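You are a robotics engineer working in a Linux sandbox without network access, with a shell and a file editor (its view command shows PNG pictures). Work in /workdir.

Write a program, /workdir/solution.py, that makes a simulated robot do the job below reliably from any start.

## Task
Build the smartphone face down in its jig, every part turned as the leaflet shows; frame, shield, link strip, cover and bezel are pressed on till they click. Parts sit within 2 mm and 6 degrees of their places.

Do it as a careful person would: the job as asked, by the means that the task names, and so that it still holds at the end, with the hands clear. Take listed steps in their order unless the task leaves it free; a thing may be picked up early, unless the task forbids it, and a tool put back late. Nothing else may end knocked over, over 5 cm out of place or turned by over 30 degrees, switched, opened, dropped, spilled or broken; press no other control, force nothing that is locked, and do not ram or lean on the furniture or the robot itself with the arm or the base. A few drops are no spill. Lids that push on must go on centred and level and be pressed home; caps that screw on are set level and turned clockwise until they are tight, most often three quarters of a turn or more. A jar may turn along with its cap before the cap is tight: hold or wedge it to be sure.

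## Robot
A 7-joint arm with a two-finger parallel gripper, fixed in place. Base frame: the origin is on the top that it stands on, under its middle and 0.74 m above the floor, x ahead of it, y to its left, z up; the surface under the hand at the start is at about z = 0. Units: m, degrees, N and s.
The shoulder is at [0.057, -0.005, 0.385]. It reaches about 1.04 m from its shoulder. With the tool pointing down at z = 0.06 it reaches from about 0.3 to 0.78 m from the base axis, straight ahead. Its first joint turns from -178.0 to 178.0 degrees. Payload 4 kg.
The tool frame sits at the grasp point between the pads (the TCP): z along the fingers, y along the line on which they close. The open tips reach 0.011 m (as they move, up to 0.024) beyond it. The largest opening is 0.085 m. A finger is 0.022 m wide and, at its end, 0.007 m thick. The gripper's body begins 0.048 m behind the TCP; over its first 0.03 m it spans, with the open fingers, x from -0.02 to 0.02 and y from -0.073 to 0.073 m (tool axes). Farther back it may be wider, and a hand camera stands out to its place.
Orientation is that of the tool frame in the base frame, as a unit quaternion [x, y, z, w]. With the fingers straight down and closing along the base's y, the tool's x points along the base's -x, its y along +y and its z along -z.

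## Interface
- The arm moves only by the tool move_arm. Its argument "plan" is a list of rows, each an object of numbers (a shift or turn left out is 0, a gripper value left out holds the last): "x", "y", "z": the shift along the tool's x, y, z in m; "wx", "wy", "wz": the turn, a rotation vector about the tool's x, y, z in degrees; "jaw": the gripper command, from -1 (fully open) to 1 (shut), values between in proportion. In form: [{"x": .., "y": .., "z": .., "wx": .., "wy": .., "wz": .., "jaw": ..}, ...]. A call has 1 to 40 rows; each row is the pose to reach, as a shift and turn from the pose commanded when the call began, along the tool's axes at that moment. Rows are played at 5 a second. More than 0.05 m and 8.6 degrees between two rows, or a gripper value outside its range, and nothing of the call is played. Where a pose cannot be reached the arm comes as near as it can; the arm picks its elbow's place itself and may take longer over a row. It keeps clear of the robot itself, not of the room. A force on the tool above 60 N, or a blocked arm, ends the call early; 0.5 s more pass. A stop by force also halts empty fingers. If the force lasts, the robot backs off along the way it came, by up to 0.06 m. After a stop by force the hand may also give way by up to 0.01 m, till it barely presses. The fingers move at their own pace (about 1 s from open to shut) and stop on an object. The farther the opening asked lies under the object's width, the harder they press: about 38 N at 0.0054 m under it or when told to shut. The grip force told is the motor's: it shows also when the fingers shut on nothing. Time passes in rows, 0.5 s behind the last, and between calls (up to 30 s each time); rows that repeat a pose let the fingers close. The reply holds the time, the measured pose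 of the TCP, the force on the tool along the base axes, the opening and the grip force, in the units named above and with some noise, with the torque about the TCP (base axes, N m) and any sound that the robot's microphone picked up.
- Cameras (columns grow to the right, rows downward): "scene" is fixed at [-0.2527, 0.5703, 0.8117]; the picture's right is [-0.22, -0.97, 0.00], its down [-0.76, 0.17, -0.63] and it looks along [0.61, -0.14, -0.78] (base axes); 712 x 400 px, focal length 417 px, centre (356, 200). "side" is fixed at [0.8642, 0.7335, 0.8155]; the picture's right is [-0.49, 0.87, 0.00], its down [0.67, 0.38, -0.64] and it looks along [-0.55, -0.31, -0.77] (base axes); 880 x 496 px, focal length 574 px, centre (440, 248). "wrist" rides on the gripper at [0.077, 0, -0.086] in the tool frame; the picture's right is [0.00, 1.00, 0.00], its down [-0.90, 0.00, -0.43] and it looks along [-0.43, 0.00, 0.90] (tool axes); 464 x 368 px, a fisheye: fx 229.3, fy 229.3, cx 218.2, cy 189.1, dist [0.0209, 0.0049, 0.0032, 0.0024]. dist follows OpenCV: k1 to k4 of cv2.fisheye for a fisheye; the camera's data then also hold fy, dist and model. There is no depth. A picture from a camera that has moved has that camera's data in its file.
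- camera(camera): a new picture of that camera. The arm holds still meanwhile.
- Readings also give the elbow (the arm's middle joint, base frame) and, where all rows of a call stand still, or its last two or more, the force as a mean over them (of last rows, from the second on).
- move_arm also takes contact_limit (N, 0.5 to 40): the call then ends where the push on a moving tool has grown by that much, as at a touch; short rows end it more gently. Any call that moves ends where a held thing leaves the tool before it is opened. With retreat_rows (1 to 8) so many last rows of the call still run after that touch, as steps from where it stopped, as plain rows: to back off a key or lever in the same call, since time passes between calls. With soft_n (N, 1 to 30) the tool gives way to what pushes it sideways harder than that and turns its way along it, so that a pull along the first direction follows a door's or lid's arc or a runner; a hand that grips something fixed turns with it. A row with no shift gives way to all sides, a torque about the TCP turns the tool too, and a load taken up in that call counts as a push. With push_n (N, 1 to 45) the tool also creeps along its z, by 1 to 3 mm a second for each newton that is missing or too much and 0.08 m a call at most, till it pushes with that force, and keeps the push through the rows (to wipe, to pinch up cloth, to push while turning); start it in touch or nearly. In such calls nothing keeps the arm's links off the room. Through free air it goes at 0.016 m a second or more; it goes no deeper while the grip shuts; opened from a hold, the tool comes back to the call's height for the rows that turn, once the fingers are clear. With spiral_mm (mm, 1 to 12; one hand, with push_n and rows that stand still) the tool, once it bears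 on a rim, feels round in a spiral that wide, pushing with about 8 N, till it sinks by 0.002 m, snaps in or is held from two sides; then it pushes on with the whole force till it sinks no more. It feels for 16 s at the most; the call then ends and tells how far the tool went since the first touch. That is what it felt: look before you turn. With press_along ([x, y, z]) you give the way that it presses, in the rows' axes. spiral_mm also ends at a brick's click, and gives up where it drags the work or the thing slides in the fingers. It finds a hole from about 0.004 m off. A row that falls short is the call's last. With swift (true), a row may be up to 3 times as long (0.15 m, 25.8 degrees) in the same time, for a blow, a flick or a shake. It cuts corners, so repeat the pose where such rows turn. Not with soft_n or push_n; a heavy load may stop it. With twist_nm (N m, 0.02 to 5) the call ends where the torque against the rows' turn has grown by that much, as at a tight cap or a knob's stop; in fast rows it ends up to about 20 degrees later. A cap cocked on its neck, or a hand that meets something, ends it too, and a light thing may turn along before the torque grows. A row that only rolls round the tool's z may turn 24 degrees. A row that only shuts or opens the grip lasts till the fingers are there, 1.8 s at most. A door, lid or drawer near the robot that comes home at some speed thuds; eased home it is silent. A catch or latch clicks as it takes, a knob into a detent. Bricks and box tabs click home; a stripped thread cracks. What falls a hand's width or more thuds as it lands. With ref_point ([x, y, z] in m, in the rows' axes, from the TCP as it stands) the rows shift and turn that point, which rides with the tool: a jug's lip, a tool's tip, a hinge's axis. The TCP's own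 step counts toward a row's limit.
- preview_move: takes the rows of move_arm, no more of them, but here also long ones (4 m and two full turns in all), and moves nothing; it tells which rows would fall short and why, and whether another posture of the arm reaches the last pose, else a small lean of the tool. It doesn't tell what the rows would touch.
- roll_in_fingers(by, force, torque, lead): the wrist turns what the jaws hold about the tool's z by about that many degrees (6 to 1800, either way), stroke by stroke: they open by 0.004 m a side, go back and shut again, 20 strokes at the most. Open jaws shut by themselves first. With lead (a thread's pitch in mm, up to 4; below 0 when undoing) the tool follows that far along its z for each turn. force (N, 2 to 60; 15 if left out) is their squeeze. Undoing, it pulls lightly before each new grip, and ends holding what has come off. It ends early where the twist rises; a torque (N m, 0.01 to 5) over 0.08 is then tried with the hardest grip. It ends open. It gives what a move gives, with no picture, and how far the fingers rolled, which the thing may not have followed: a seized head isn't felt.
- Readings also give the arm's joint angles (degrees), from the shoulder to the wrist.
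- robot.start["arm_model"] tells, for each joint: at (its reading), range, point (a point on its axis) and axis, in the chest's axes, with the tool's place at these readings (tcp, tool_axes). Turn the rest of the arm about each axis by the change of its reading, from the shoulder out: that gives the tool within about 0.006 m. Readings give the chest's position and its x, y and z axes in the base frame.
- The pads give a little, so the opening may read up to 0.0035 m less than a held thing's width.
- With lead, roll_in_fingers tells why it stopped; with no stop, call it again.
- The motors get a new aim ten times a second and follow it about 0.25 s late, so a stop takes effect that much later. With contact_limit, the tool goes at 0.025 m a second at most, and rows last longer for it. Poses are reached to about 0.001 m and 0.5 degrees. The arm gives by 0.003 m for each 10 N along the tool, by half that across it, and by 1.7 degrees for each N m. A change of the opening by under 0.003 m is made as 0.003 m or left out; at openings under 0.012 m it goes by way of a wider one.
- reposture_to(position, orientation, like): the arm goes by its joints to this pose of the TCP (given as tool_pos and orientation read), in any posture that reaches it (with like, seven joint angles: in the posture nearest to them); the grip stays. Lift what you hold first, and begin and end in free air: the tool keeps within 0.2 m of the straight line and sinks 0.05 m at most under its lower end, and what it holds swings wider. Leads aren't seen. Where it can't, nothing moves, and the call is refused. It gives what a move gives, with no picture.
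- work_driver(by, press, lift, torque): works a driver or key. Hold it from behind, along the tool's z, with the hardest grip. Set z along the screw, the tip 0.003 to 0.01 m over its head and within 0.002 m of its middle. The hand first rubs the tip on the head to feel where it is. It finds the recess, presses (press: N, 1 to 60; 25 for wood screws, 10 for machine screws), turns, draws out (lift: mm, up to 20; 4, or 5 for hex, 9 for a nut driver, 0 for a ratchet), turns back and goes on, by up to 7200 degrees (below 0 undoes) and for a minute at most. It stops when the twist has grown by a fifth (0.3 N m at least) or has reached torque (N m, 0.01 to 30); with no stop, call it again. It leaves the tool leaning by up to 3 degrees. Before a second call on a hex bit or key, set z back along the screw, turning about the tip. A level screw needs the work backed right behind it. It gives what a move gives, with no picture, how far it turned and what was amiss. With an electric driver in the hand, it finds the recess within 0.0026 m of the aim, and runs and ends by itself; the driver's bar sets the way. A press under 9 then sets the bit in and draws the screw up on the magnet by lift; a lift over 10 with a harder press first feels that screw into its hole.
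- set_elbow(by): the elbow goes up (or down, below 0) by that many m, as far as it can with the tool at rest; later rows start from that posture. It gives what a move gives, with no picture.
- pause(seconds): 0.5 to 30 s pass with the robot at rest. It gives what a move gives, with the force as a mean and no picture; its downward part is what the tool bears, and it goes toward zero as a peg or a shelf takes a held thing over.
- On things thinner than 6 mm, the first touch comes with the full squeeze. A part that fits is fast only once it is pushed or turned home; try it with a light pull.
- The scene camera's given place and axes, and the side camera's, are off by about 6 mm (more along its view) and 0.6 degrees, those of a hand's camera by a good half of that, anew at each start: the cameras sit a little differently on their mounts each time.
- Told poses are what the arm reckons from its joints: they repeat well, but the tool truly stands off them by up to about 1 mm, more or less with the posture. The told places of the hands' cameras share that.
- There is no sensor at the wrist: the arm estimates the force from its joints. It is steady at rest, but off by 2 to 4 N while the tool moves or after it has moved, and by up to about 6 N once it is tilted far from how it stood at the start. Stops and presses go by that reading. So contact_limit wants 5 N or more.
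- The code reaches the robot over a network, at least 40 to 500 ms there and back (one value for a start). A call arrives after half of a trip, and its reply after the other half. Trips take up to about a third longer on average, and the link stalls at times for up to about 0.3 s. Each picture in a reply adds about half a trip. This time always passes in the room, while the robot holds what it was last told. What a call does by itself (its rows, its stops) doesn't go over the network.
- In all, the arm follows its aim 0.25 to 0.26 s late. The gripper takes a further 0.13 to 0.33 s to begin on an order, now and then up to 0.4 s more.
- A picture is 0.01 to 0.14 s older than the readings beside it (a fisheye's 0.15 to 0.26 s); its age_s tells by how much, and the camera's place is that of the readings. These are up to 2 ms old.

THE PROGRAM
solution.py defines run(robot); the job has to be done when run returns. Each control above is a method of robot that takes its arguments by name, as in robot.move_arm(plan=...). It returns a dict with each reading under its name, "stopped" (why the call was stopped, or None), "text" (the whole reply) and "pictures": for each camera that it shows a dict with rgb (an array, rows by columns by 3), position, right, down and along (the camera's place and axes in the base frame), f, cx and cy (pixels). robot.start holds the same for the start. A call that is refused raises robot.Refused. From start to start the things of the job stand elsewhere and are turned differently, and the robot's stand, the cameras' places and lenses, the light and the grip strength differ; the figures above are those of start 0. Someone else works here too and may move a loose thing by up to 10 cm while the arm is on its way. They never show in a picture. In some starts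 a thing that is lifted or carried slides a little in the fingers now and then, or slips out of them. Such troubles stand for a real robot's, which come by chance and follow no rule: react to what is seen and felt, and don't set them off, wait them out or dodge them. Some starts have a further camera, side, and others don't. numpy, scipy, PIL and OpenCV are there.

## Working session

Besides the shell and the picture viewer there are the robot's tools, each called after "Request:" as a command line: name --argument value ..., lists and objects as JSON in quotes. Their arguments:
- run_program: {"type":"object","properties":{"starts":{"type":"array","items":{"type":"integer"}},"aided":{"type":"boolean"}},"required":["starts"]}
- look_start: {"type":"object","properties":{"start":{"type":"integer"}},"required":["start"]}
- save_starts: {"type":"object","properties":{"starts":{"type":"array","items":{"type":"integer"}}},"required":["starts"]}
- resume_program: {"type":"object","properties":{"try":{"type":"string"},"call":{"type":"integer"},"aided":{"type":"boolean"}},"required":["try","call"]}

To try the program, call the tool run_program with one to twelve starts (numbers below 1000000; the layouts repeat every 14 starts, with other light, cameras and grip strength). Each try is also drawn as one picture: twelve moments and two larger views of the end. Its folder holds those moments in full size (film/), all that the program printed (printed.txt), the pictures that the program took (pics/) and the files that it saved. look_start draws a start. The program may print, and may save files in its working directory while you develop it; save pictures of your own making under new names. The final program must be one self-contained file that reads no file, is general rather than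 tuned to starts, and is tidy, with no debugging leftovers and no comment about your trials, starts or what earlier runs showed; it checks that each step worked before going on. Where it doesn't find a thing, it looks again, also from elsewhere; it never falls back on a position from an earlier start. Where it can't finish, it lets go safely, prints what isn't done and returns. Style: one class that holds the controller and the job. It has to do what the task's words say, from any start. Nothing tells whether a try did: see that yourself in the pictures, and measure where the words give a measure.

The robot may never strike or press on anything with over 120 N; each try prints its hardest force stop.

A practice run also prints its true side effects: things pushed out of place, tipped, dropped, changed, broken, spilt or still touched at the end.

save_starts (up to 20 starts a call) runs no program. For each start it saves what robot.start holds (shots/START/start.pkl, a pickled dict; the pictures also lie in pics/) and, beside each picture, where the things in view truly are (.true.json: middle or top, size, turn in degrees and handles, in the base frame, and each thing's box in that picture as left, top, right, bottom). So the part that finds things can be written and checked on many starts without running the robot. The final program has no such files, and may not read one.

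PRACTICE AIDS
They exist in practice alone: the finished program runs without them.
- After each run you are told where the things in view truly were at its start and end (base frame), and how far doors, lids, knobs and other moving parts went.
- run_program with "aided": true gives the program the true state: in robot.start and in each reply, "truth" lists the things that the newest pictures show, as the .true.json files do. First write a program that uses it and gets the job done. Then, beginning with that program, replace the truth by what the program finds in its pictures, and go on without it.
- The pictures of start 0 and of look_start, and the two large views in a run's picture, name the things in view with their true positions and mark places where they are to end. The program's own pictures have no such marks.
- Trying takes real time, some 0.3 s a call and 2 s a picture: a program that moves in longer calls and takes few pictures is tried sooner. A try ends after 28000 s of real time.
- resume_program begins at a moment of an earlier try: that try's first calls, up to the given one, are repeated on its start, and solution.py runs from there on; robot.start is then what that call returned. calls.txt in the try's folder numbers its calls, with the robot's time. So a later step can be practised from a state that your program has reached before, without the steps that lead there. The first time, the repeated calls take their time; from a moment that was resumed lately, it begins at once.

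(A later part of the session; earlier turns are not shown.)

```bash
cd /workdir && grep -v refused runs/042_start127/log.txt | sed -n '/===== shield/,$p' | cut -c1-220 | head -150
```

```text
[658 t860.8] ===== shield cpu 68
[666 t869.0] RATING main board 0.69 [437.79, 307.63, 30.39] [179.5, 0.0, -0.0] 
[666 t869.0] BOARD [1.  0.6 1.1] [ 2.  -1.6 -0.2]
[678 t880.2] hollow [0. 0. 0. 0. 0. 0. 0. 0.]
[678 t880.2] RATING shield 0.95 [131.29, 262.92, 10.63] [179.7, 0.0, -0.0] 
[688 t880.2] carry shield 1.1 hardness 0 shove None
[688 t880.2] PLAN shield [131.3, 262.93, 10.86] [179.8, 0.0, -0.0] hold [-3.37, 0.0, 22.64] [180.0, 0.0, 0.0] cost 1.0554 width 0.0195 bite 0.0020
[693 t898.8] last look [0.11, 0.01, 0.0] [-0.0, 0.0, -0.0] 0.9976577582739395
[694 t899.9]   ! move_arm None ["out of reach, approached as far as the arm can: row 2 (row 2: the arm would meet the robot's body; short by 0.004 m and 0.0 degrees)"]
[695 t900.8]   ! move_arm None ["out of reach, approached as far as the arm can: row 2 (row 2: the arm would meet the robot's body; short by 0.004 m and 0.0 degrees)"]
[696 t901.6]   ! move_arm None ["out of reach, approached as far as the arm can: row 1 (row 1: the arm would meet the robot's body; short by 0.017 m and 0.0 degrees)"]
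[696 t901.6] at grip [-0.64, -0.0, -21.7] [-0.0, 0.1, -0.2]
[699 t904.9] closed [-0.64, -0.0, -21.7] [-0.0, 0.1, -0.2] 0.015 0.0 [-0.33 -0.2   0.21]
[700 t906.1] TROUBLE the fingers missed the shield
[708 t915.1] RATING main board 0.8 [437.89, 307.76, 30.15] [179.6, 0.0, -0.0] 
[708 t915.1] BOARD [ 0.9 -0.1  1.1] [ 2.  -1.6 -0.1]
[720 t932.7] hollow [0. 0. 0. 0. 0. 0. 0. 0.]
[720 t932.7] RATING shield 0.93 [131.18, 262.95, 10.41] [-0.3, -0.0, 0.0] 
[728 t932.7] carry shield 1.5 hardness 0 shove None
[728 t932.7] PLAN shield [131.18, 262.97, 10.86] [179.7, 0.0, -0.0] hold [0.0, 0.0, 22.98] [-90.0, 0.0, 0.0] cost 1.4867 width 0.0185 bite 0.0017
[733 t939.8] last look [-0.0, 0.22, -0.0] [-0.7, 0.0, -0.0] 0.9042613521213775
[735 t943.3] at grip [-0.26, -0.42, 0.03] [-0.0, 0.1, -0.2]
[736 t944.4] closed [-0.36, -0.41, 0.03] [-0.0, 0.1, -0.2] 0.0184 12.8 [ 0.08 -0.47 -2.5 ]
[741 t950.8]    grip [0.95, -0.72, -0.04] [0.1, -0.0, 0.0] 0.5 1
[744 t953.5]    grip [0.15, 0.86, -0.01] [-0.5, -0.0, -0.2] 0.78 1
[745 t954.9] above rim 0.9 drop 1.0 [-0.21, 0.49, 2.83] [0.1, 0.2, -0.0]
[750 t961.9] down [0.42, -0.14, 0.63] [0.1, 0.1, -0.1] [ 1.16 -1.52 -0.79]
[760 t972.0] RATING main board 0.52 [438.77, 307.6, 30.37] [179.2, 0.0, -0.0] 
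[760 t972.0] BOARD [0.1 0.8 1.1] [ 2.  -1.6 -0.4]
[766 t977.9] hollow [0.   0.   0.   0.   0.01 0.   0.   0.  ]
[766 t977.9] RATING shield 0.73 [454.32, 307.44, 35.66] [0.4, -0.0, -0.0] 
[766 t977.9] MISFIT shield [0.33, 0.21, 0.95] [0.8, 0.8, 2.2] rise 1.46
[767 t977.9] TRUE shield tilt 0 yaw 180.0 [-0.4, 0.2, 2.2]
[771 t991.2]   ! move_arm None ['heard: snap']
[771 t991.2] pressed shield [-2.65, -3.86, 3.79] [-0.1, -0.4, 0.6] [-4.  -2.2 25.7]
[774 t996.0] ===== link strip cpu 73
[782 t1002.7] RATING main board 0.56 [437.98, 307.76, 30.43] [-179.6, -0.0, -0.0] 
[782 t1002.7] BOARD [0.7 0.3 1.1] [ 2.  -1.6  0.6]
[790 t1015.0] RATING link strip 0.76 [90.97, 353.05, 10.76] [0.1, -0.0, 0.0] 
[792 t1015.0] carry link strip 0.2 hardness 0 shove None
[792 t1015.0] PLAN link strip [90.97, 353.06, 10.86] [-179.9, 0.0, -0.0] hold [0.0, 0.0, 21.6] [90.0, 0.0, 0.0] cost 0.1940 width 0.0100 bite 0.0019
[797 t1020.9] last look [0.18, -0.09, -0.0] [-0.0, -0.0, -0.0] 0.9693478115121166
[799 t1024.4] at grip [0.35, 0.11, 0.06] [-0.1, -0.1, -0.1]
[800 t1025.8] closed [0.35, 0.21, 0.06] [-0.1, -0.1, -0.1] 0.0099 16.9 [ 1.44 -0.84 -0.53]
[805 t1032.3]    grip [0.83, 0.13, 0.06] [0.2, -0.0, -0.3] 0.72 1
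[808 t1035.0]    grip [-0.12, 0.31, 0.06] [-0.0, 0.0, 0.1] 0.78 1
[809 t1036.4] above rim 2.7 drop 0.0 [-0.06, -0.14, 4.37] [0.0, 0.1, -0.2]
[811 t1039.7] down [0.07, 0.01, 1.08] [0.0, -0.0, 0.2] [ 0.8  -1.15 -0.95]
[821 t1049.9] RATING main board 0.04 [437.1, 308.19, 33.41] [-176.6, 9.8, 2.8] 
[821 t1049.9] BOARD [ 1.  -2.3  1. ] [ 2.  -1.7  0.4]
[827 t1055.7] RATING link strip 0.1 [436.7, 352.25, 30.41] [-0.1, -2.5, -0.3] 
[842 t1071.9] RATING link strip 0.2 [438.86, 352.76, 36.23] [5.3, 0.2, -14.6] 
[865 t1100.9] RATING link strip 0.22 [436.66, 352.31, 30.44] [-0.1, -2.7, -0.5] 
[908 t1156.9] RATING link strip 0.07 [445.38, 354.67, 36.82] [22.2, 4.0, -12.3] 
[948 t1214.5] RATING link strip 0.15 [436.66, 352.39, 30.13] [-0.1, -1.9, -0.3] 
[948 t1214.5] MISFIT link strip [0.27, -0.35, -6.83] [-0.3, 3.1, 0.7] rise -6.09
[949 t1214.5] TRUE link strip tilt 0 yaw 180.0 [-0.2, 0.1, -5.5]
[949 t1214.5] MEND link strip 0
[949 t1214.5] PLAN link strip [436.51, 352.44, 29.69] [180.0, 3.1, 0.7] hold [-0.0, -26.62, 23.17] [90.0, 10.0, 0.0] cost 2.0416 width 0.0100 bite 0.0019
[953 t1221.1] last look [-0.2, 0.41, 0.0] [-0.1, -0.0, -0.0] 0.6475931202676092
[955 t1224.2] at grip [-0.01, 0.19, -0.06] [-0.1, -0.2, 0.1]
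[956 t1225.4] closed [-0.01, 0.09, -0.06] [-0.1, -0.2, 0.1] 0.0119 20.8 [-0.28 -1.55 -0.19]
[961 t1229.6]    grip [0.26, 0.19, 0.04] [0.4, -0.0, 0.8] 0.58 1
[964 t1232.0]    grip [0.41, 0.32, 0.04] [0.2, -0.0, 0.4] 0.55 1
[965 t1233.3] above rim 2.7 drop 0.0 [-0.45, -0.17, 4.35] [-0.1, 0.2, 0.0]
[970 t1241.0] down [-0.19, 0.36, 0.88] [-0.0, 0.2, -0.1] [ 0.74 -0.63 -0.93]
[980 t1251.9] RATING main board 0.03 [439.27, 309.7, 33.7] [-171.7, 0.0, 0.0] 
[980 t1251.9] BOARD [ 1.  -2.3  1. ] [ 2.  -1.7  0.4]
[986 t1259.0] RATING link strip 0.12 [437.12, 352.28, 30.56] [0.3, -2.3, -0.2] 
[1001 t1275.5] RATING link strip 0.2 [438.66, 352.57, 35.8] [4.3, -0.5, -12.8] 
[1013 t1290.5] RATING link strip 0.06 [445.85, 354.85, 37.83] [-156.6, -3.7, 13.5] 
[1036 t1319.4] RATING link strip 0.11 [437.02, 352.26, 30.26] [0.4, 3.9, -0.3] 
[1076 t1375.0] RATING link strip 0.1 [436.92, 352.17, 30.29] [0.2, -0.0, 0.0] 
[1116 t1427.2] RATING link strip 0.08 [442.18, 353.1, 36.45] [-162.7, 15.0, 12.1] 
[1116 t1427.2] MISFIT link strip [-1.64, -0.47, -2.19] [3.6, -0.8, 11.9] rise 5.51
[1117 t1427.2] TRUE link strip tilt 0 yaw -180.0 [-1.1, 0.1, -5.7]
[1117 t1427.2] MEND link strip 1
[1117 t1427.2] PLAN link strip [438.53, 352.56, 34.54] [-176.3, -0.8, 11.9] hold [0.0, 12.52, 21.6] [90.0, 0.0, 0.0] cost 0.4564 width 0.0100 bite 0.0019
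[1121 t1432.8] last look [1.85, 0.94, 0.0] [-4.0, -0.0, -0.0] 0.6462297816148583
[1124 t1437.4] at grip [0.0, -0.59, -0.33] [-0.1, -0.1, -0.1]
[1127 t1440.8] closed [0.03, -0.09, -0.23] [-0.0, -0.4, -0.3] 0.0061 0.1 [ 0.02 -0.96  1.69]
[1128 t1442.0] TROUBLE the fingers missed the link strip
[1136 t1450.8] RATING main board 0.08 [439.44, 313.64, 33.51] [-164.6, 0.0, 0.0] 
[1136 t1450.8] BOARD [ 1.  -2.3  1. ] [ 2.  -1.7  0.4]
[1142 t1457.8] RATING link strip 0.17 [435.93, 351.14, 30.45] [-177.6, 1.8, 0.6] 
[1157 t1476.4] RATING link strip 0.1 [435.91, 351.09, 30.25] [-177.5, 2.3, 0.4] 
[1180 t1506.3] RATING link strip 0.15 [435.96, 351.15, 30.4] [-177.5, 0.0, 0.8] 
[1220 t1563.6] RATING link strip 0.1 [435.58, 359.2, 30.14] [2.4, -1.3, -0.6] 
[1260 t1617.2] RATING link strip 0.15 [435.96, 351.16, 30.44] [-177.6, 1.7, 0.4] 
[1266 t1628.3] RATING link strip 0.08 [435.74, 351.14, 30.15] [-177.7, -0.0, 0.0] 
[1266 t1628.3] TROUBLE None
```

```bash
cd /workdir && cat src/50_plan.py
```

```text
    # ------------------------------------------------------------------ choosing a grip

    @functools.lru_cache(maxsize=64)
    def finger_points(self, width, play, inset=-.3 * MM, half=.0117):
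        """Points on the finger tips all the way from holding a width to being play wider, and on the rest of the hand."""
        across = np.arange(-inset, 8 * MM + play / 2, 1.2 * MM)
        reach = self.tip_reach(width + 2 * np.clip(across - 7 * MM, 0, play / 2))
        tips = [(x, side * (width / 2 + y), z) for x in np.linspace(-half, half, 17) for side in (-1, 1)
                for y, z in zip(across, reach)]
        flanks = [(x, y, z - rise) for x, y, z in tips if abs(x) == half for rise in (.003, .007, .012, .018, .026)]
        return np.r_[tips, flanks, self.hand_points(width + play)]

    def hold_pose(self, width, turn, offset=0.0, pitch=0.0, roll=0.0):
        """The tool's pose on a part, with the lowest corner of its finger tips level with the part's underside."""
        pose = self.pose(turn=(0, 0, turn)) @ self.pose((offset, 0, 0)) @ FACE_DOWN @ self.pose(turn=(roll, 0, 0))
        pose = pose @ self.pose(turn=(0, pitch, 0)) @ self.pose((.011 * np.clip(pitch / .35, -1, 1), 0, BLUNT - self.tip_reach(width)))
        corners = np.array([(x, y, self.tip_reach(width)) for x in (-.011, .011) for y in (-width / 2, width / 2)])
        return self.shifted(pose, (0, 0, -self.apply(pose, corners)[:, 2].min()))

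    @functools.lru_cache(maxsize=None)
    def ways_to_hold(self, width, length):
        """The ways to put the fingers round a plate, plainest first, as arrays:
        the cost, the width held, the pitch, the roll, the pose for taking and the pose once the pads have squared it.
        """
        ways = []
        for quarter, share, pitch, roll in itertools.product(
                range(4), np.linspace(-1, 1, 9), range(-50, 61, 10), (0, -3, 3, -6, 6, -10, 10, -15, 15)):
            across, along = (width, length) if quarter % 2 else (length, width)
            if across < .061:
                span = max(min(.4 * along, along / 2 - 2.5 * MM), 6 * MM * (abs(pitch) < 20))
                holds = [self.hold_pose(across, quarter * np.pi / 2, share * span, pitch * DEG, lean * DEG) for lean in (roll, 0)]
                cost = share ** 2 * (1 + 10 * span) + max(pitch / 15, -pitch / 12) + abs(roll) / 3
                ways.append((cost, across, pitch * DEG, roll * DEG, *holds))
        return [np.array(column) for column in zip(*sorted(ways, key=lambda way: way[0]))]

    def plan_grip(self, name, pose, seat=None, ask=True):
        """The best way to take a part that lies at a pose and to set it on a seat, if one is given; or None."""
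        flank, least = self.models[name]['flank'], 1.1 if self.models[name]['size'].max() < SMALL else 1.6
        ways = self.ways_to_hold(*self.models[name]['shape'][0, 2:4])
        ends = np.array([pose @ ways[4]] + ([] if seat is None else [seat @ ways[5]]))
        stretches = np.linalg.norm(self.wrist_of(ends), axis=-1)
        usable = ((stretches > .247) & (stretches < .729) & (ends[..., 2, 2] < -.45) & (abs(ends[..., 2, 1]) < .6)).all(0)
        costs = ways[0] + 60 * np.maximum(0, stretches - .7).sum(0)
        best, failed = dict(cost=np.inf), self.failed_holds[name]
        for index in sorted(np.flatnonzero(usable), key=lambda index: costs[index]):
            cost, (width, pitch, roll, taking, setting) = costs[index], (column[index] for column in ways[1:])
            if cost >= best['cost']:
                break
            top = flank - BLUNT * np.cos(pitch) - width * abs(np.sin(roll))
            lift = -self.headroom(self.apply(pose @ taking, self.finger_points(width, PLAY)), name).min() / pose[2, 2]
            lift, drop = max(lift, top - min(3 * MM + 2 * MM * abs(pitch), flank + .4 * MM)), 0
            if seat is not None and lift < top + .5 * MM:
                needed = -self.headroom(self.apply(seat @ setting, self.finger_points(width, RELEASE, .5 * MM)), name).min()
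                if seat[2, 2] > .9:
                    wanted = min(needed + .3 * MM, max(top - 2 * MM, needed - MM), top - (least + .3 * len(failed)) * MM)
                    lift = max(lift, wanted, needed - 2.5 * MM)
                drop = max(0, needed - lift * seat[2, 2])
            bite = top - lift
            hold = self.shifted(taking, (0, 0, lift))
            firmness = bite / MM + np.interp(abs(pitch) / DEG, *PITCH_BITE)
            cost += 4 * (1 + len(failed)) * max(0, 1.2 - firmness) + max(0, 2 - bite / MM) + drop / MM
            cost += sum(2.5 for earlier in failed if abs(earlier - hold)[:3, :3].max() < .1)
            if bite < -.5 * MM or drop > 2.6 * MM or cost >= best['cost']:
                continue
            tools = [pose @ hold] + ([] if seat is None else [seat @ self.shifted(setting, (0, 0, lift))])
            tools += [self.lifted(tool) for tool in tools]
            joints = list(itertools.takewhile(lambda found: found is not None, (next(self.postures(tool), None) for tool in tools)))
            if len(joints) == len(tools):
                cost += sum(abs(posture[2]) / 2 + max(0, abs(posture[6]) - 2.8) / 2
                            + (posture[3] > 125 * DEG and abs(posture[4]) > 70 * DEG) for posture in joints)
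                cost += .1 * (abs(joints[0][6] - self.joints[6]) + abs(joints[1][6] - joints[0][6]))
                if cost < best['cost'] and (not ask or all(self.reaches(tool) for tool in tools)):
                    best = dict(cost=cost, hold=hold, width=width, bite=bite)
        return best if 'hold' in best else None

    def free_spots(self, name, room=0.0):
        """Poses on the trays' stands where a part would lie firmly with some room round it, nearest first."""
        stands = [self.poses['large tray'] @ self.pose((x, 0, .011)) for x in (0, .046, .092)]
        stands += [self.stand_of(other) for other in STANDS]
        feet = CORNERS * np.append(self.models[name]['size'][:2] * ((.3, .48) if name == 'cover' else .3) + room, 0)
        spots = [stand @ self.pose(turn=(0, 0, turn)) for stand in stands for turn in np.arange(4) * np.pi / 2]
        return sorted((spot for spot in spots if abs(self.headroom(self.apply(spot, feet), name)).max() < .5 * MM
                       and self.headroom(self.underside(name, spot, 3 * MM + room), name).min() > -.5 * MM),
                      key=lambda spot: np.linalg.norm((spot - self.poses[name])[:2, 3]))

    def plan_move(self, name, spots):
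        """The best grip for moving a part to one of some spots, each given with a cost of its own; or None."""
        plans = [(self.plan_grip(name, self.poses[name], spot, ask=False), spot, extra) for spot, extra in spots]
        best = dict(cost=np.inf)
        for cost, spot, extra in sorted(((plan['cost'] + extra, spot, extra) for plan, spot, extra in plans if plan),
                                        key=lambda option: option[0]):
            plan = cost < best['cost'] and self.plan_grip(name, self.poses[name], spot)
            if plan and plan['cost'] + extra < best['cost']:
                best = dict(plan, spot=spot, cost=plan['cost'] + extra)
        return best if 'spot' in best else None

    def plan_detour(self, name):
        """The best grip for moving a part to a free spot, from which it can go on to its seat; or None."""
        upright, spots = self.upright(name), []
        for spot in self.free_spots(name, 0 if upright else .011)[:12]:
            onward = self.plan_grip(name, spot, self.seat_of(name) if upright else None, ask=False)
            if onward and (upright or np.linalg.norm((spot - self.poses[name])[:2, 3]) > .02):
                spots.append((spot, onward['cost'] + 1))
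        return self.plan_move(name, spots)

    def plan_righting(self, name):
        """The best grip for turning a part from its face onto an edge, or from an edge upright, on a free spot; or None.
        A part that is too thin to stand is let go a little higher up, and leaning so far that it topples upright.
        """
        up, thin = self.models[name]['frame'][:3, 2], self.models[name]['size'][2] < 3.5 * MM
        turns = np.radians(TUMBLES[1:]) * (1.25 if thin else 1) if up[2] < -.5 else [np.cross(up, (0, 0, 60 * DEG))]
        spots = []
        for spot, turn in itertools.product(self.free_spots(name, .011)[:12], turns):
            corners = self.apply(self.pose(turn=turn), self.corners_of(name))
            spot = spot @ self.pose(-np.append(corners.mean(0)[:2], corners[:, 2].min() - .014 * thin), turn)
            spots.append((spot, 2 * np.linalg.norm((spot - self.poses[name])[:2, 3])))
        return self.plan_move(name, spots)

    # ------------------------------------------------------------------ choosing a push

    def awkwardness(self, name, pose):
        """How hard a part would be to pick up at a pose. Where it can't be, the less the arm falls short the better."""
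        plan = self.plan_grip(name, pose, ask=False)
        holds = self.ways_to_hold(*self.models[name]['shape'][0, 2:4])[5]
        stretch = np.linalg.norm(self.wrist_of(pose @ holds), axis=1).min()
        cramped = 40 * max(0, .3 - np.linalg.norm((pose[:3, 3] - self.shoulder)[:2]))
        return cramped + (plan['cost'] if plan else 30 + 300 * max(0, stretch - .68))

    def push_poses(self, name, yaw, contact, way):
        """The tool's poses before and after it pushes a point on the side of a part with that yaw along a way,
        with the lower of its two fingers as it leans outward; or None.
        """
        direction, top = way / np.linalg.norm(way), contact[2] + self.models[name]['flank']
        fingers = self.finger_points(PUSH_OPENING, 0)
        for lean, turn in itertools.product((24, 32, 40), (-np.pi / 2, np.pi / 2)):
            tool = self.pose(turn=self.outward(contact) * lean * DEG) @ self.pose(turn=(0, 0, yaw + turn)) @ FACE_DOWN
            points = self.apply(tool, fingers)
            tool = self.shifted(tool, np.append(contact[:2], top - .007) - points[points[:, 2].argmin()])
            points = self.apply(tool, fingers)
            ahead = ((points[points[:, 2] < top] - contact) @ direction).max()
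            path = [self.shifted(tool, share * way - (ahead + 3 * MM * (1 - share)) * direction) for share in (0, .5, 1)]
            lift = max(0, 1.5 * MM - min(self.headroom(self.apply(stop, fingers), name).min() for stop in path))
            path = [self.shifted(stop, (0, 0, lift)) for stop in path[::2]]
            if lift < 4 * MM and all(self.reaches(stop) for stop in path + [self.lifted(path[0])]):
                return path
        return None

    def shoves(self, name, pose):
        """The ways to move a part on from a pose without lifting it: (effort, the pose that it is likely to end in, the action).
        A finger that pulls a tall part toward the arm leans on its edge, and so drags it more than it turns it.
        """
        width, length, height = self.models[name]['size']
        inward = np.cross((0, 0, -1), self.outward(pose[:3, 3]))
        for share, bearing, turn in itertools.product((.1, .25, .5), range(0, 360, 60), (0, -25, 25) if length < SMALL else (0,)):
            shift = share * max(.025, (width + length) / 2) * self.pose(turn=(0, 0, bearing * DEG))[:3, :3] @ inward
            goal = self.pose(pose[:3, 3] + shift, (0, 0, turn * DEG)) @ self.pose(-pose[:3, 3]) @ pose
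            yield 1 + share + abs(turn) / 60, goal, functools.partial(self.slide, name, goal)
        for side, end, distance in itertools.product((-1, 1), (-1, 1), (.01, .02, .031)) if length > .1 else ():
            way = -side * distance * self.level(pose)[:3, 0]
            path = self.push_poses(name, self.yaw_of(pose), self.apply(pose, np.array([side * width / 2, .4 * end * length, 0])), way)
            turning = .2 if way @ inward > 0 and height > .006 else 1
            pivot = np.array([0, -.55 * end * length, 0])
            goal = pose @ self.pose(pivot, (0, 0, turning * side * end * distance / (.95 * length))) @ self.pose(-pivot)
            goal = self.shifted(goal, (1 - turning) * way)
            if path:
                yield 1, goal, functools.partial(self.push, name, goal, *path)

    def plan_shove(self, name):
        """The first of up to four shoves after which a part is easiest to pick up: (its awkwardness then, the action); or None."""
        sunk = min(0, self.headroom(self.underside(name, self.poses[name], -MM), name).min())
        series, ends = [(0, 0, self.poses[name], None)], []
        for _ in range(4):
            options = []
            for _, spent, pose, first in series:
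                for effort, goal, action in self.shoves(name, pose):
                    if all(self.headroom(self.underside(name, stop, -MM), name).min() > sunk - MM for stop in ((pose + goal) / 2, goal)):
                        effort += spent + sum(4 for other, earlier in self.shoved
                                              if other == name and abs(self.apply(earlier - goal, self.corners_of(name))).max() < .004)
                        options.append((self.awkwardness(name, goal) + effort, effort, goal, first or action))
            series = []
            for option in sorted(options, key=lambda option: option[0]):
                if len(series) < (2 if self.models[name]['size'].max() < SMALL else 5) and all(abs(self.apply(option[2] - kept[2], self.corners_of(name))).max() > .008 for kept in series):
                    series.append(option)
            ends += [(total, action) for total, _, _, action in series[:1]]
            if not series or series[0][0] - series[0][1] < AWKWARD:
                break
        return min(ends, key=lambda end: end[0], default=None)
```

```bash
cd /workdir && cat src/40_find.py
```

```text
    # ------------------------------------------------------------------ getting to know the bench

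    def find_jig(self):
        """Finds the jig from afar and confirms it from above."""
        self.glide(self.shifted(self.tool, (0, 0, max(0, .38 - self.tool[2, 3]))))
        for bearing in (None, -50, 0, 50):
            if bearing is not None:
                self.swing(self.pose(self.shoulder + .4 * self.pose(turn=(0, 0, bearing * DEG))[:3, 0]) @ FACE_DOWN)
            found = [guess for view in self.fixed_views() + [self.picture()]
                     for guess in self.candidates('jig', view, (.35, 0), .6, PAD[2], 2)]
            for _, guess in sorted(found, key=lambda guess: -guess[0])[:2]:
                with contextlib.suppress(OutOfReach):
                    view = self.look_at(guess[:3, 3], .47)
                    pose, share = self.sight_jig(view, guess)
                    if share > .4 and self.colour_score('jig', pose, [view]) > .35:
                        return pose
        raise Trouble('the jig is nowhere to be seen')

    def sight_jig(self, view, guess):
        pose = self.candidates('jig', view, guess[:3, 3], .13, PAD[2], 1)[0][1]
        return self.fit('jig', pose, [view], (20, 20, 10, 2, 2, 10), (10, 8, 6, 4, 3, 2))

    def calibrate(self, jig):
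        """Learns from the jig how the hand camera truly sits and how it shows colours."""
        views, sightings = [], []
        first = 2.3 if self.joints[6] > 0 else -2.3
        for distance, side, share in ((.25, 0, 1), (.14, 15, 1), (.14, -15, .33), (.25, 0, -.33), (.14, 15, -.33), (.14, -15, -1)):
            views.append(self.look_at(self.apply(jig, PAD), distance, side, first * share))
            jig = self.level(self.sight_jig(views[-1], jig)[0])
            sightings.append(jig[:3, 3].copy())
        rows = [np.c_[np.eye(3), -self.eye_of(view)[:3, :3]] for view in views] + [np.eye(6)[2], .05 * np.eye(6)[3:]]
        solution = np.linalg.lstsq(np.vstack(rows), np.concatenate(sightings + [np.zeros(4)]), rcond=None)[0]
        jig[:3, 3], self.mount = solution[:3], self.mount @ self.pose(solution[3:])
        jig, _ = self.fit('jig', jig, views, (5, 5, 1, .3, .3, 3), (6, 5, 4, 3, 2), calibrate=True)
        jig[2, 3] = self.feel_height(self.apply(jig, PAD)) - PAD[2]
        jig, share = self.fit('jig', self.level(jig), views, (5, 5, .005, .3, .3, 3), (5, 4, 3, 2, 2), calibrate=True)
        if share < .55:
            raise Trouble('the views of the jig do not agree')
        margin = np.stack(np.meshgrid((-.042, .042), np.linspace(-.06, .06, 30), .0135), -1).reshape(-1, 3)
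        slate = np.median(np.vstack([self.colours_at(view, self.apply(jig, margin)) for view in views]), 0)
        self.balance = self.balance * np.float32(COLOURS['slate'][0] / slate * np.sqrt(slate.mean() / 85))
        label = np.stack(np.meshgrid(np.linspace(-.03, .03, 40), np.linspace(-.079, -.071, 8), .0135), -1).reshape(-1, 3)
        self.poses['jig'] = max((self.level(jig) @ self.pose(turn=(0, 0, turn)) for turn in (0, np.pi)), key=lambda end: sum(
            self.colours_at(view, self.apply(end, label)).mean(1).std() for view in views[::3]))
        self.table = jig[2, 3]

    def colours_at(self, view, points):
        return self.sample(view, self.project(view, points)[0][None])[0]

    def feel_height(self, point):
        """The height at which the shut fingers touch a surface that is seen at a point."""
        self.open_to(0)
        tool = self.pose(point + (0, 0, self.tip_reach(0)), (0, 0, self.yaw_of(self.tool @ FACE_DOWN))) @ FACE_DOWN
        self.travel(tool)
        self.glide(self.shifted(tool, (0, 0, .008)), step=.008)
        self.glide(self.shifted(tool, (0, 0, -.012)), step=.6 * MM, contact_limit=6)
        touched = self.reply['stopped']
        height = self.tool[2, 3] - self.tip_reach(0)
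        self.glide(self.lifted(self.tool), step=.012)
        self.open_to(.085)
        if not touched:
            raise Trouble('the fingers felt nothing where the jig was seen')
        return height

    def fixed_views(self):
        """New pictures from the cameras that stand in the room."""
        return [self.view_of(self.robot.camera(camera=name)['pictures'][name]) for name in self.cameras]

    def survey(self, rows=(-.04,)):
        """Looks over the bench on both sides of the jig."""
        self.overview = []
        for y, x in itertools.product(rows, (0, -.22, -.44, .22, .44)):
            with contextlib.suppress(OutOfReach):
                self.overview.append(self.look_at(self.apply(self.poses['jig'], np.array([x, y, .01])), .27))

    def overview_of(self, pose, radius=.24):
        return [view for view in self.overview if np.linalg.norm((view['middle'] - pose[:3, 3])[:2]) < radius]

    def find_leaflet(self):
        """Finds the leaflet, which leans back behind the jig, by its pale face and the table round its foot."""
        lean = self.pose(turn=(62 * DEG, 0, 0)) @ self.pose((0, LEAFLET[1], 0))
        face = self.apply(lean, np.stack(np.meshgrid(np.linspace(-.2, .2, 15), (-.14, -.125, -.08), 0), -1).reshape(-1, 3))
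        ground = np.array([(x, y, 0) for x in np.linspace(-.2, .2, 15) for y in (-.008, -.02)]
                          + [(a * x, y, 0) for a in (-1, 1) for x in (.22, .235) for y in (0, .01, .02)])
        options = np.array([self.poses['jig'] @ self.pose((x, y, 0), (0, 0, yaw * DEG)) for x, y, yaw in itertools.product(
            np.arange(-.12, .121, .015), np.arange(.11, .3, .01), range(-27, 28, 3))])
        points = np.einsum('nij,pj->npi', options[:, :3, :3], np.r_[face, ground]) + options[:, None, :3, 3]
        score = 0
        for view in self.fixed_views() + self.overview:
            pixels, seen = self.project(view, points)
            rgb = self.sample(view, pixels)
            paleness = self.likeness(rgb, 'white') - self.likeness(rgb, 'table')
            score = score + (seen * paleness) @ np.r_[np.ones(len(face)), -np.ones(len(ground))]
        self.leaflet = options[np.argmax(score)] @ lean

    def find_trays(self):
        """Finds the two blue trays. The small one is known by the parts on its stands."""
        found = sorted((guess for view in self.overview for guess in self.candidates(
            'large tray', view, view['middle'], .12, .008, 1)), key=lambda guess: -guess[0])
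        first = found[0][1]
        second = next((pose for _, pose in found if np.linalg.norm(pose[:3, 3] - first[:3, 3]) > .25), first)
        options = []
        for places in ((first, second), (second, first)):
            for name, pose in zip(TRAYS, places):
                pose[2, 3] = self.table
                self.poses[name] = self.turned_like(name, pose, self.poses['jig'])
                self.track_tray(name, self.overview_of(pose, .3), 15)
            stocked = sum(self.colour_score(name, self.stand_of(name), self.overview_of(self.stand_of(name))) for name in STANDS)
            options.append((stocked, dict(self.poses)))
        self.poses = max(options, key=lambda option: option[0])[1]

    def track_tray(self, name, views, slack):
        """Corrects a tray's pose, which may be off by about slack mm."""
        pose, share = self.fit(name, self.poses[name], views, (slack, slack, .01, .01, .01, slack / 2),
                               (14, 12, 9, 6, 4, 3, 2) if slack > 5 else (6, 4, 3, 2), self.occluders(name, self.poses[name]))
        if slack > 5 or share > .4:
            self.poses[name] = pose

    # ------------------------------------------------------------------ what lies where

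    def rests_on(self, name, base):
        """Whether a thing is the base, or has been fitted onto it directly or through others."""
        return name == base or name in self.fitted and self.rests_on(self.seats[name][0], base)

    def place(self, name, pose):
        """Notes a thing's pose, and moves along what has been fitted onto it."""
        moved = pose @ np.linalg.inv(self.poses[name])
        for other in self.poses:
            if self.rests_on(other, name):
                self.poses[other] = moved @ self.poses[other]

    def seat_of(self, name):
        base, place = self.seats[name]
        return self.poses[base] @ self.pose(np.array(place) * MM)

    def stand_of(self, name):
        return self.poses['small tray'] @ self.pose(np.r_[STANDS[name][:2], 11] * MM)

    def top_of(self, name, pose):
        return self.apply(pose, np.array([0, 0, self.models[name]['points'][:, 2].mean()]))

    def underside(self, name, pose, margin=0.0):
        """Points all over a part's underside, and as far beyond its edges as the margin says."""
        sides = [np.linspace(-half, half, int(half / .002) + 4) for half in self.models[name]['size'][:2] / 2 + margin]
        return self.apply(pose, np.stack(np.meshgrid(*sides, 0), -1).reshape(-1, 3))

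    def turned_like(self, name, pose, reference):
        """Of the turns in which a thing looks the same, the one nearest to a reference."""
        step = 2 * np.pi / SYMMETRY.get(name, 1)
        return pose @ self.pose(turn=(0, 0, step * round((self.yaw_of(reference) - self.yaw_of(pose)) / step)))

    def headroom(self, points, *without):
        """How far points lie above the table and, for the lower ones, above the things on it, each along its own up."""
        room = points[:, 2] - self.table
        low = np.flatnonzero(room < room.min() + .045)
        points = points[low]
        least, most = points.min(0), points.max(0)
        for name, pose in self.poses.items():
            model = self.models[name]
            near = (np.maximum(least - pose[:3, 3], pose[:3, 3] - most)[:2] < .71 * model['size'].max()).all()
            if near and not any(self.rests_on(name, other) for other in without):
                local = (points - pose[:3, 3]) @ pose[:3, :3]
                over = (abs(local[:, :2]) < model['size'][:2] / 2).all(1)
                if over.any():
                    tops = np.append(model['shape'][:, 5], -1)[self.top_plate(model, local[over, :2])]
                    room[low[over]] = np.minimum(room[low[over]], local[over, 2] - tops)
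        return room

    def rested(self, name, pose, view=None):
        """Where a part would come to rest if it sank through a pose, straight down or along a view's line of sight."""
        way = self.eye_of(view)[:3, 3] - self.top_of(name, pose) if view else np.array([0, 0, 1])
        for height in np.arange(.044, -MM, -2 * MM):
            lowered = self.shifted(pose, way / way[2] * (self.table + height - pose[2, 3]))
            if np.quantile(self.headroom(self.underside(name, lowered, -MM), name), .25) < MM:
                break
        return lowered

    def let_lie(self, name):
        """Notes how a part is likely to lie after it has left the fingers."""
        own = self.poses[name] @ self.models[name]['frame']
        pose, self.models[name] = max(((own @ np.linalg.inv(model['frame']), model) for model in self.attitudes[name]),
                                      key=lambda option: option[0][2, 2])
        self.place(name, self.rested(name, self.level(pose)))

    def upright(self, name):
        return self.models[name] is self.attitudes[name][0]

    def loose(self, *without):
        return [name for name in PARTS if name in self.poses and name not in self.fitted and name not in without]

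    def lying_on(self, name):
        """The loose parts that lie on a part."""
        size, back = self.models[name]['size'], np.linalg.inv(self.poses[name])
        points = {other: self.underside(other, back @ self.poses[other], -MM) for other in self.loose(name)}
        return [other for other, local in points.items()
                if ((abs(local[:, :2]) < size[:2] / 2).all(1) & (local[:, 2] > size[2] / 2)).any()]

    def occluders(self, name, pose):
        """The boxes of the parts that may hide some of a thing at a pose."""
        moved, reach = pose @ np.linalg.inv(self.poses.get(name, pose)), .09 + .6 * self.models[name]['size'].max()
        return [self.boxes_of(other, moved @ self.poses[other] if self.rests_on(other, name) else self.poses[other])
                for other in PARTS if other in self.poses and other not in (name, self.seats.get(name, ('',))[0])
                and (self.rests_on(other, name) or np.linalg.norm((self.poses[other] - pose)[:2, 3]) < reach)]

    # ------------------------------------------------------------------ finding parts

    def plausibility(self, name, pose):
        """Whether a part could be at a pose, from 0 to 1: not inside other things, which may look like it, nor in the air."""
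        model = self.models[name]
        if model['size'].max() > .1:
            return 1.0
        points = self.underside(name, pose @ self.pose((0, 0, min(.75 * model['flank'], 4.5 * MM))), -1.5 * MM)
        bridging = self.fitted & {'link strip'}
        room = self.headroom(points, name, *bridging)
        in_fixed = (self.headroom(points, name, *bridging, *self.loose()) < 0).mean()
        afloat = room.min() > model['flank'] + .008 and 'cover' in self.poses
        doubt = (1 - .4 * (room < 0).mean()) if self.upright(name) else .75 * (room > 0).mean() ** 3
        if name == 'shield' or not self.upright(name):
            doubt *= 1 - .7 * self.share_over(LOOKALIKES.get(model['colours'][0], ()), points, name)
        lean = self.tilt_of(pose) / ((28 + 22 * abs(model['frame'][2, 2])) * DEG)
        return doubt * (1 - in_fixed) ** 3 * (.4 if afloat else 1) / (1 + lean ** 4)

    def share_over(self, colours, points, without):
        """The share of the points that lie in or close over a surface in one of some colours."""
        over = np.zeros(len(points), bool)
        for name in set(self.poses) - {without}:
            model, local = self.models[name], self.apply(np.linalg.inv(self.poses[name]), points)
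            plates = self.top_plate(model, local[:, :2])
            over |= (plates >= 0) & np.isin(model['colours'], colours)[plates] & (local[:, 2] < model['shape'][plates, 5] + .009)
        return over.mean()

    def rate(self, name, start, views, spread, reaches):
        """Fits a part to views from a starting pose: (rating from 0 to 1, pose)."""
        pose, share = self.fit(name, start, views, spread, reaches, self.occluders(name, start))
        for extent in (.92,) if self.upright(name) else (.92, .55):
            share *= self.colour_score(name, pose, views, self.occluders(name, pose), extent)
        return share * self.plausibility(name, pose), pose

    def guesses(self, name, views, stand=False):
        """The poses in which wide views may show a part, best first: (rating, pose)."""
        found = sorted(((score, pose, view) for view in views for score, pose in self.candidates(
            name, view, view['middle'], .16, self.table + .015, 3)), key=lambda guess: -guess[0])
        tries = [(self.stand_of(name), (4, 4, .2, .2, .2, 2), .5)] if stand else []
        tries += [(self.rested(name, pose, view), (8, 8, 5, 8, 8, 10), 0) for _, pose, view in found[:10]]
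        rated = []
        for pose, spread, bonus in tries:
            if len(rated) < 6 and all(np.linalg.norm(pose[:2, 3] - other[:2, 3]) > .008 for _, other in rated):
                near = [view for view in views if np.linalg.norm((view['middle'] - pose[:3, 3])[:2]) < .24] or views
                rating, pose = self.rate(name, pose, near, spread, (6, 4, 3, 2, 2))
                rated.append(((rating + .1 * bonus) * (1 + bonus), pose))
        return sorted(rated, key=lambda guess: -guess[0])

    def take_stock(self):
        """Notes where the overview shows each part."""
        for name in sorted(PARTS, key=lambda name: (name == 'cover', -self.models[name]['size'].prod())):
            self.poses[name] = self.turned_like(name, self.guesses(name, self.overview, name in STANDS)[0][1], self.poses['jig'])

    def search(self, name, views):
        """The places at which wide views may show a part, however it lies, best first."""
        noted, found = self.models[name], []
        for self.models[name] in self.attitudes[name]:
            found += self.guesses(name, views)
            if max(rating for rating, _ in found) > .5:
                break
        self.models[name], places = noted, []
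        for rating, pose in sorted(found, key=lambda guess: -guess[0]):
            if rating > .05 and all(np.linalg.norm((pose - other)[:2, 3]) > .02 for other in places):
                places.append(pose)
        return places[:3]

    def refine(self, name, start, views):
        """The fit to close views from a starting pose: (rating, pose). Lying flat is the likelier way."""
        pose, _ = self.fit(name, start, views, (8, 8, 8, 20, 20, 12), (10, 8, 6, 4), self.occluders(name, start))
        rating, pose = self.rate(name, pose, views, (4, 4, 4, 10, 10, 8), (3, 2, 2))
        if self.tilt_of(pose) < 9 * DEG or not self.upright(name):
            favour = 1.05 if self.upright(name) else 1.3
            flat_rating, flat = self.rate(name, self.level(pose), views, (2, 2, 2, .05, .05, 3), (4, 3, 2, 2))
            if favour * flat_rating > rating:
                return favour * flat_rating, flat
        return rating, pose

    def shows_hollow(self, name, pose, views):
        """Whether a can lies with its open side up: then its inner walls show as a dark line within a bright rim."""
        size = self.models[name]['size']
        inset, along = np.meshgrid(np.arange(-3.5, 3.5, .25) * MM, np.linspace(-.3, .3, 25), indexing='ij')
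        depths = []
        for view, axis, side in itertools.product(views, (0, 1), (-1, 1)):
            plan = np.stack([side * (size[axis] / 2 - inset), along * size[1 - axis]][::1 - 2 * axis], -1)
            rgb = self.sample(view, self.project(view, self.apply(pose, np.insert(plan, 2, size[2], -1)))[0])
            red = rgb[..., 0]
            rim = np.maximum.accumulate(red * (red > rgb[..., 1:].max(-1) + 8))
            floor = np.maximum.accumulate(red[::-1])[::-1]
            depths.append((np.maximum(np.minimum(rim, floor) - red, 0).max(0) / red.max(0)).mean())
        self.log('hollow', np.round(depths, 2))
        return np.median(depths) > .03

    def recognise(self, name, guess, views):
        """The best fit of a part to close views of a place, however it lies: (rating, pose, model)."""
        noted, rated, doubt = self.models[name], [], 1
        point = views[0]['middle']
        for model in self.attitudes[name]:
            self.models[name] = model
            found = [pose for _, pose in self.candidates(name, views[0], point, .035, point[2], 2)]
            for index, start in enumerate([guess] + found[:1] + [self.rested(name, pose, views[0]) for pose in found]):
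                if index < 2 or max(entry[0] for entry in rated) < .5:
                    for turn in (0, np.pi / 2) if name == 'shield' else (0,):
                        rating, pose = self.refine(name, start @ self.pose(turn=(0, 0, turn)), views)
                        known = model is noted and not self.upright(name) and np.linalg.norm((pose - guess)[:2, 3]) < .005
                        rated.append((rating * (1.5 if known else doubt), pose, model))
            if self.upright(name):
                doubt = 1 - max(entry[0] for entry in rated)
                if doubt < .6:
                    break
        rating, pose, model = max(rated, key=lambda entry: entry[0])
        if name == 'shield' and abs(model['frame'][2, 2]) > .5:
            self.models[name] = model
            self.models[name] = model = self.attitudes[name][int(self.shows_hollow(name, pose, views))]
            pose = pose if self.upright(name) else self.refine(name, pose, views)[1]
        self.models[name] = noted
        return rating, pose, model

    def grounded(self, name, pose, views):
        """The pose with its height taken from what the part lies on, where that is near the height that was seen."""
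        gap = self.headroom(self.underside(name, pose, -1.5 * MM), name, *self.lying_on(name)).min()
        if abs(gap) > 2 * MM or name in CLICKING and self.distance_to_seat(name, pose) < .005:
            return pose
        return self.fit(name, self.shifted(pose, (0, 0, -gap)), views, (2, 2, .02, .05, .05, 2), (3, 2, 2), self.occluders(name, pose))[0]

    def distance_to_seat(self, name, pose):
        return np.linalg.norm((pose - self.seat_of(name))[:2, 3])

    def inspect(self, name, guess, spin):
        """Looks closely at a place from two sides: (rating, pose, model, views)."""
        point, distance = self.top_of(name, guess), .135 + .2 * max(0, self.models[name]['size'].max() - .03)
        views = [self.look_at(point, distance, side, spin) for side in (-17, 17)]
        return (*self.recognise(name, guess, views), views)

    def leads(self, name):
        """Where a part may be: where it was last seen, then near there, then anywhere on the bench."""
        yield self.poses[name]
        print(f'looking for the {name}')
        place = self.poses[name][:3, 3]
        with contextlib.suppress(OutOfReach):
            if np.linalg.norm(place - self.poses['jig'][:3, 3]) < .12:
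                self.find_phone()
            yield from self.search(name, [self.look_at(place, .24, side) for side in (-12, 12)])
        for rows in ((-.04,), (.06, -.14), (.02, -.22)):
            self.survey(rows)
            for tray in TRAYS:
                self.track_tray(tray, self.overview_of(self.poses[tray], .3), 15)
            yield from self.search(name, self.overview)

    def locate(self, name):
        """Finds a part precisely, and returns the views that show it or what covers it."""
        best = 0, None, None, None
        for count, guess in enumerate(self.leads(name)):
            with contextlib.suppress(OutOfReach):
                found = self.inspect(name, guess, self.likely_spin(name, guess))
                if found[0] > .15 and np.linalg.norm((found[1] - guess)[:2, 3]) > .015:
                    found = self.inspect(name, found[1], None)
                self.log('RATING', name, round(found[0], 2), fmt(found[1]), fmt(found[2]['frame']) if found[2]['frame'][2, 2] < 1 else '')
                best = max(best, found, key=lambda entry: entry[0])
                if best[0] > min(.36, .42 - .02 * count):
                    break
                if self.lying_on(name) and name not in self.astray:
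                    return found[3]
        rating, pose, model, views = best
        if rating < .18:
            raise Stuck(f'the {name} is nowhere to be seen')
        self.models[name] = model
        self.astray.discard(name)
        self.place(name, self.turned_like(name, pose, self.poses['jig']) if self.upright(name) else pose)
        for tray in TRAYS:
            if np.linalg.norm((self.poses[tray] - pose)[:2, 3]) < .17:
                self.track_tray(tray, views, 3)
        if name in STANDS and np.linalg.norm((pose - self.stand_of(name))[:3, 3]) < 3.5 * MM:
            self.place('small tray', self.shifted(self.poses['small tray'], (pose - self.stand_of(name))[:3, 3] * (1, 1, 0)))
        self.place(name, self.grounded(name, self.poses[name], views))
        return views

    def likely_spin(self, name, pose):
        """The last joint's angle at which the hand is likely to take a part, so that it can look from there."""
        plan = self.distance_to_seat(name, pose) > .005 and self.plan_grip(name, pose, self.seat_of(name), ask=False)
        return self.spin_of(pose @ plan['hold']) if plan else None

    def track_phone(self, views):
        """Corrects the poses of the jig and of the large parts that show in it. Returns how well the jig was seen."""
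        on_top = ('cover',) if 'cover' in self.fitted else ('frame', 'main board') if 'frame' in self.fitted else ('display',)
        shares = []
        for name in ['jig'] + [name for name in on_top if name in self.fitted]:
            slack = 3 if name == 'jig' or self.seats[name][0] == 'battery' else .5
            pose, share = self.fit(name, self.poses[name], views, (slack, slack, .4 if name == 'jig' else .2, .1, .1, slack),
                                   (6, 4, 3, 2, 2) if slack > 1 else (2, 2, 2), self.occluders(name, self.poses[name]))
            shares.append(share)
            if share > .4:
                self.place(name, self.level(pose))
        return shares[0]

    def find_phone(self):
        """Finds the jig again after it has been moved."""
        view = self.look_at(self.poses['jig'][:3, 3], .35)
        sightings = []
        for name in {'jig', 'display', 'frame', 'cover'} & (self.fitted | {'jig'}):
            for _, pose in self.candidates(name, view, self.poses['jig'][:3, 3], .13, self.top_of(name, self.poses[name])[2], 2):
                pose = self.shifted(pose, (0, 0, self.table - pose[2, 3]))
                pose = min((pose @ self.pose(turn=(0, 0, turn)) for turn in (0, np.pi)),
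                           key=lambda end: np.linalg.norm(self.gap(self.poses['jig'], end)[1]))
                sightings.append(self.fit('jig', pose, [view], (20, 20, .1, .1, .1, 10), (10, 8, 6, 4, 3, 2)))
        pose, share = max(sightings, key=lambda sighting: sighting[1])
        if share > .3:
            self.place('jig', self.level(pose))

    def anchored(self, name, view):
        """The view with its camera's place corrected, so that what a part is set on shows where it is noted."""
        noted, base = dict(self.poses), self.seats[name][0]
        self.track_phone([view])
        moved, self.poses = noted[base] @ np.linalg.inv(self.poses[base]), noted
        return dict(view, mounted=moved @ view['mounted'])

    def misfit(self, name, views):
        """How far a part lies off its seat: sideways, in its turn, and upward at its lowest and its highest corner."""
        self.track_phone(views)
        views = [self.anchored(name, view) for view in views]
        pose = self.poses[name]
        self.place(name, self.fit(name, pose, views, (2, 2, 2, 5, 5, 5), (3, 2, 2), self.occluders(name, pose))[0])
        between = np.linalg.inv(self.seat_of(name)) @ self.poses[name]
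        heights = self.underside(name, between)[:, 2]
        self.log('MISFIT', name, fmt(between), 'rise', round(heights.max() / MM, 2))
        return abs(between[:2, 3]).max(), abs(self.yaw_of(between)), heights.min(), heights.max()
```

```bash
cd /workdir && cat sh.py crop.py mkck.py; ls runs/042_start131/*.pkl | tail -70 | xargs -n1 basename | tr '\n' ' '; python3 sh.py 42:131 $(ls runs/042_start131/v*.pkl | xargs -n1 basename | sed 's/v0*//;s/.pkl//' | awk '$1>905' | head -6)
```

```text
"""sh.py run ids... : raw wrist pictures side by side"""
from off2 import *
run=sys.argv[1]; run=tuple(map(int,run.split(':'))) if ':' in run else int(run)
ims=[]
for i in map(int,sys.argv[2:]):
    im=cv2.resize(raw(run,i)['picture']['rgb'],None,fx=1.4,fy=1.4,interpolation=cv2.INTER_CUBIC); cv2.putText(im,str(i),(5,25),0,.8,(255,255,0),2); ims.append(im)
save('tmp/a.png',grid(ims,min(3,len(ims))))
"""crop.py run:start:id[:id..] ... : crop round the point that the view looks at"""
from off2 import *
ims=[]
for a in sys.argv[1:]:
    r,s,*I=map(int,a.split(':'))
    for k,i in enumerate(I):
        im=raw((r,s),i)['picture']['rgb']; c=(218+(66,-66)[k%2],156); R=int(os.environ.get('R',45))
        im=cv2.resize(im[c[1]-R:c[1]+R,c[0]-R:c[0]+R],(300,300),interpolation=cv2.INTER_CUBIC); cv2.putText(im,f'{r}:{s}:{i}',(5,20),0,.6,(255,255,0),2); ims.append(im)
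save('tmp/a.png',grid(ims,4))
"""mkck.py run:start tag viewid -> tmp/ck.pkl : checkpoint with the poses of a later view"""
from off2 import *
run=tuple(map(int,sys.argv[1].split(':'))); i=int(sys.argv[3])
f=[f for f in sorted(glob.glob(f'{rd(run)}/ck_*{sys.argv[2]}*.pkl')) if int(f.split('ck_')[1][:4])<=i][-1]
st=pickle.load(open(f,'rb')); o=raw(run,i)
st.update(poses=o['poses'],fitted=o['fitted'],seats=o['seats'],atts=o['att'],tool=o['tool'],aim=o['tool'],width=o['width'],calls=i,overview=[])
pickle.dump(st,open('tmp/ck.pkl','wb'))
v1084.pkl v1087.pkl v1099.pkl v1102.pkl v1105.pkl v1108.pkl v1120.pkl v1123.pkl v1126.pkl v1129.pkl v1142.pkl v1145.pkl v1148.pkl v1151.pkl v1163.pkl v1166.pkl v1169.pkl v1172.pkl v1184.pkl v1187.pkl v1190.pkl v1193.pkl v1205.pkl v1208.pkl v1211.pkl v1214.pkl v1226.pkl v1229.pkl v1232.pkl v1235.pkl v1247.pkl v1250.pkl v1253.pkl v1256.pkl v1268.pkl v1271.pkl v1274.pkl v1277.pkl v1290.pkl v1293.pkl v1296.pkl v1299.pkl v1311.pkl v1314.pkl v1317.pkl v1320.pkl v1332.pkl v1335.pkl v1338.pkl v1341.pkl v1353.pkl v1356.pkl v1359.pkl v1362.pkl v1374.pkl v1377.pkl v1380.pkl v1383.pkl v1395.pkl v1398.pkl v1401.pkl v1404.pkl v1416.pkl v1419.pkl v1422.pkl v1425.pkl v1437.pkl v1440.pkl v1443.pkl v1446.pkl 
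```

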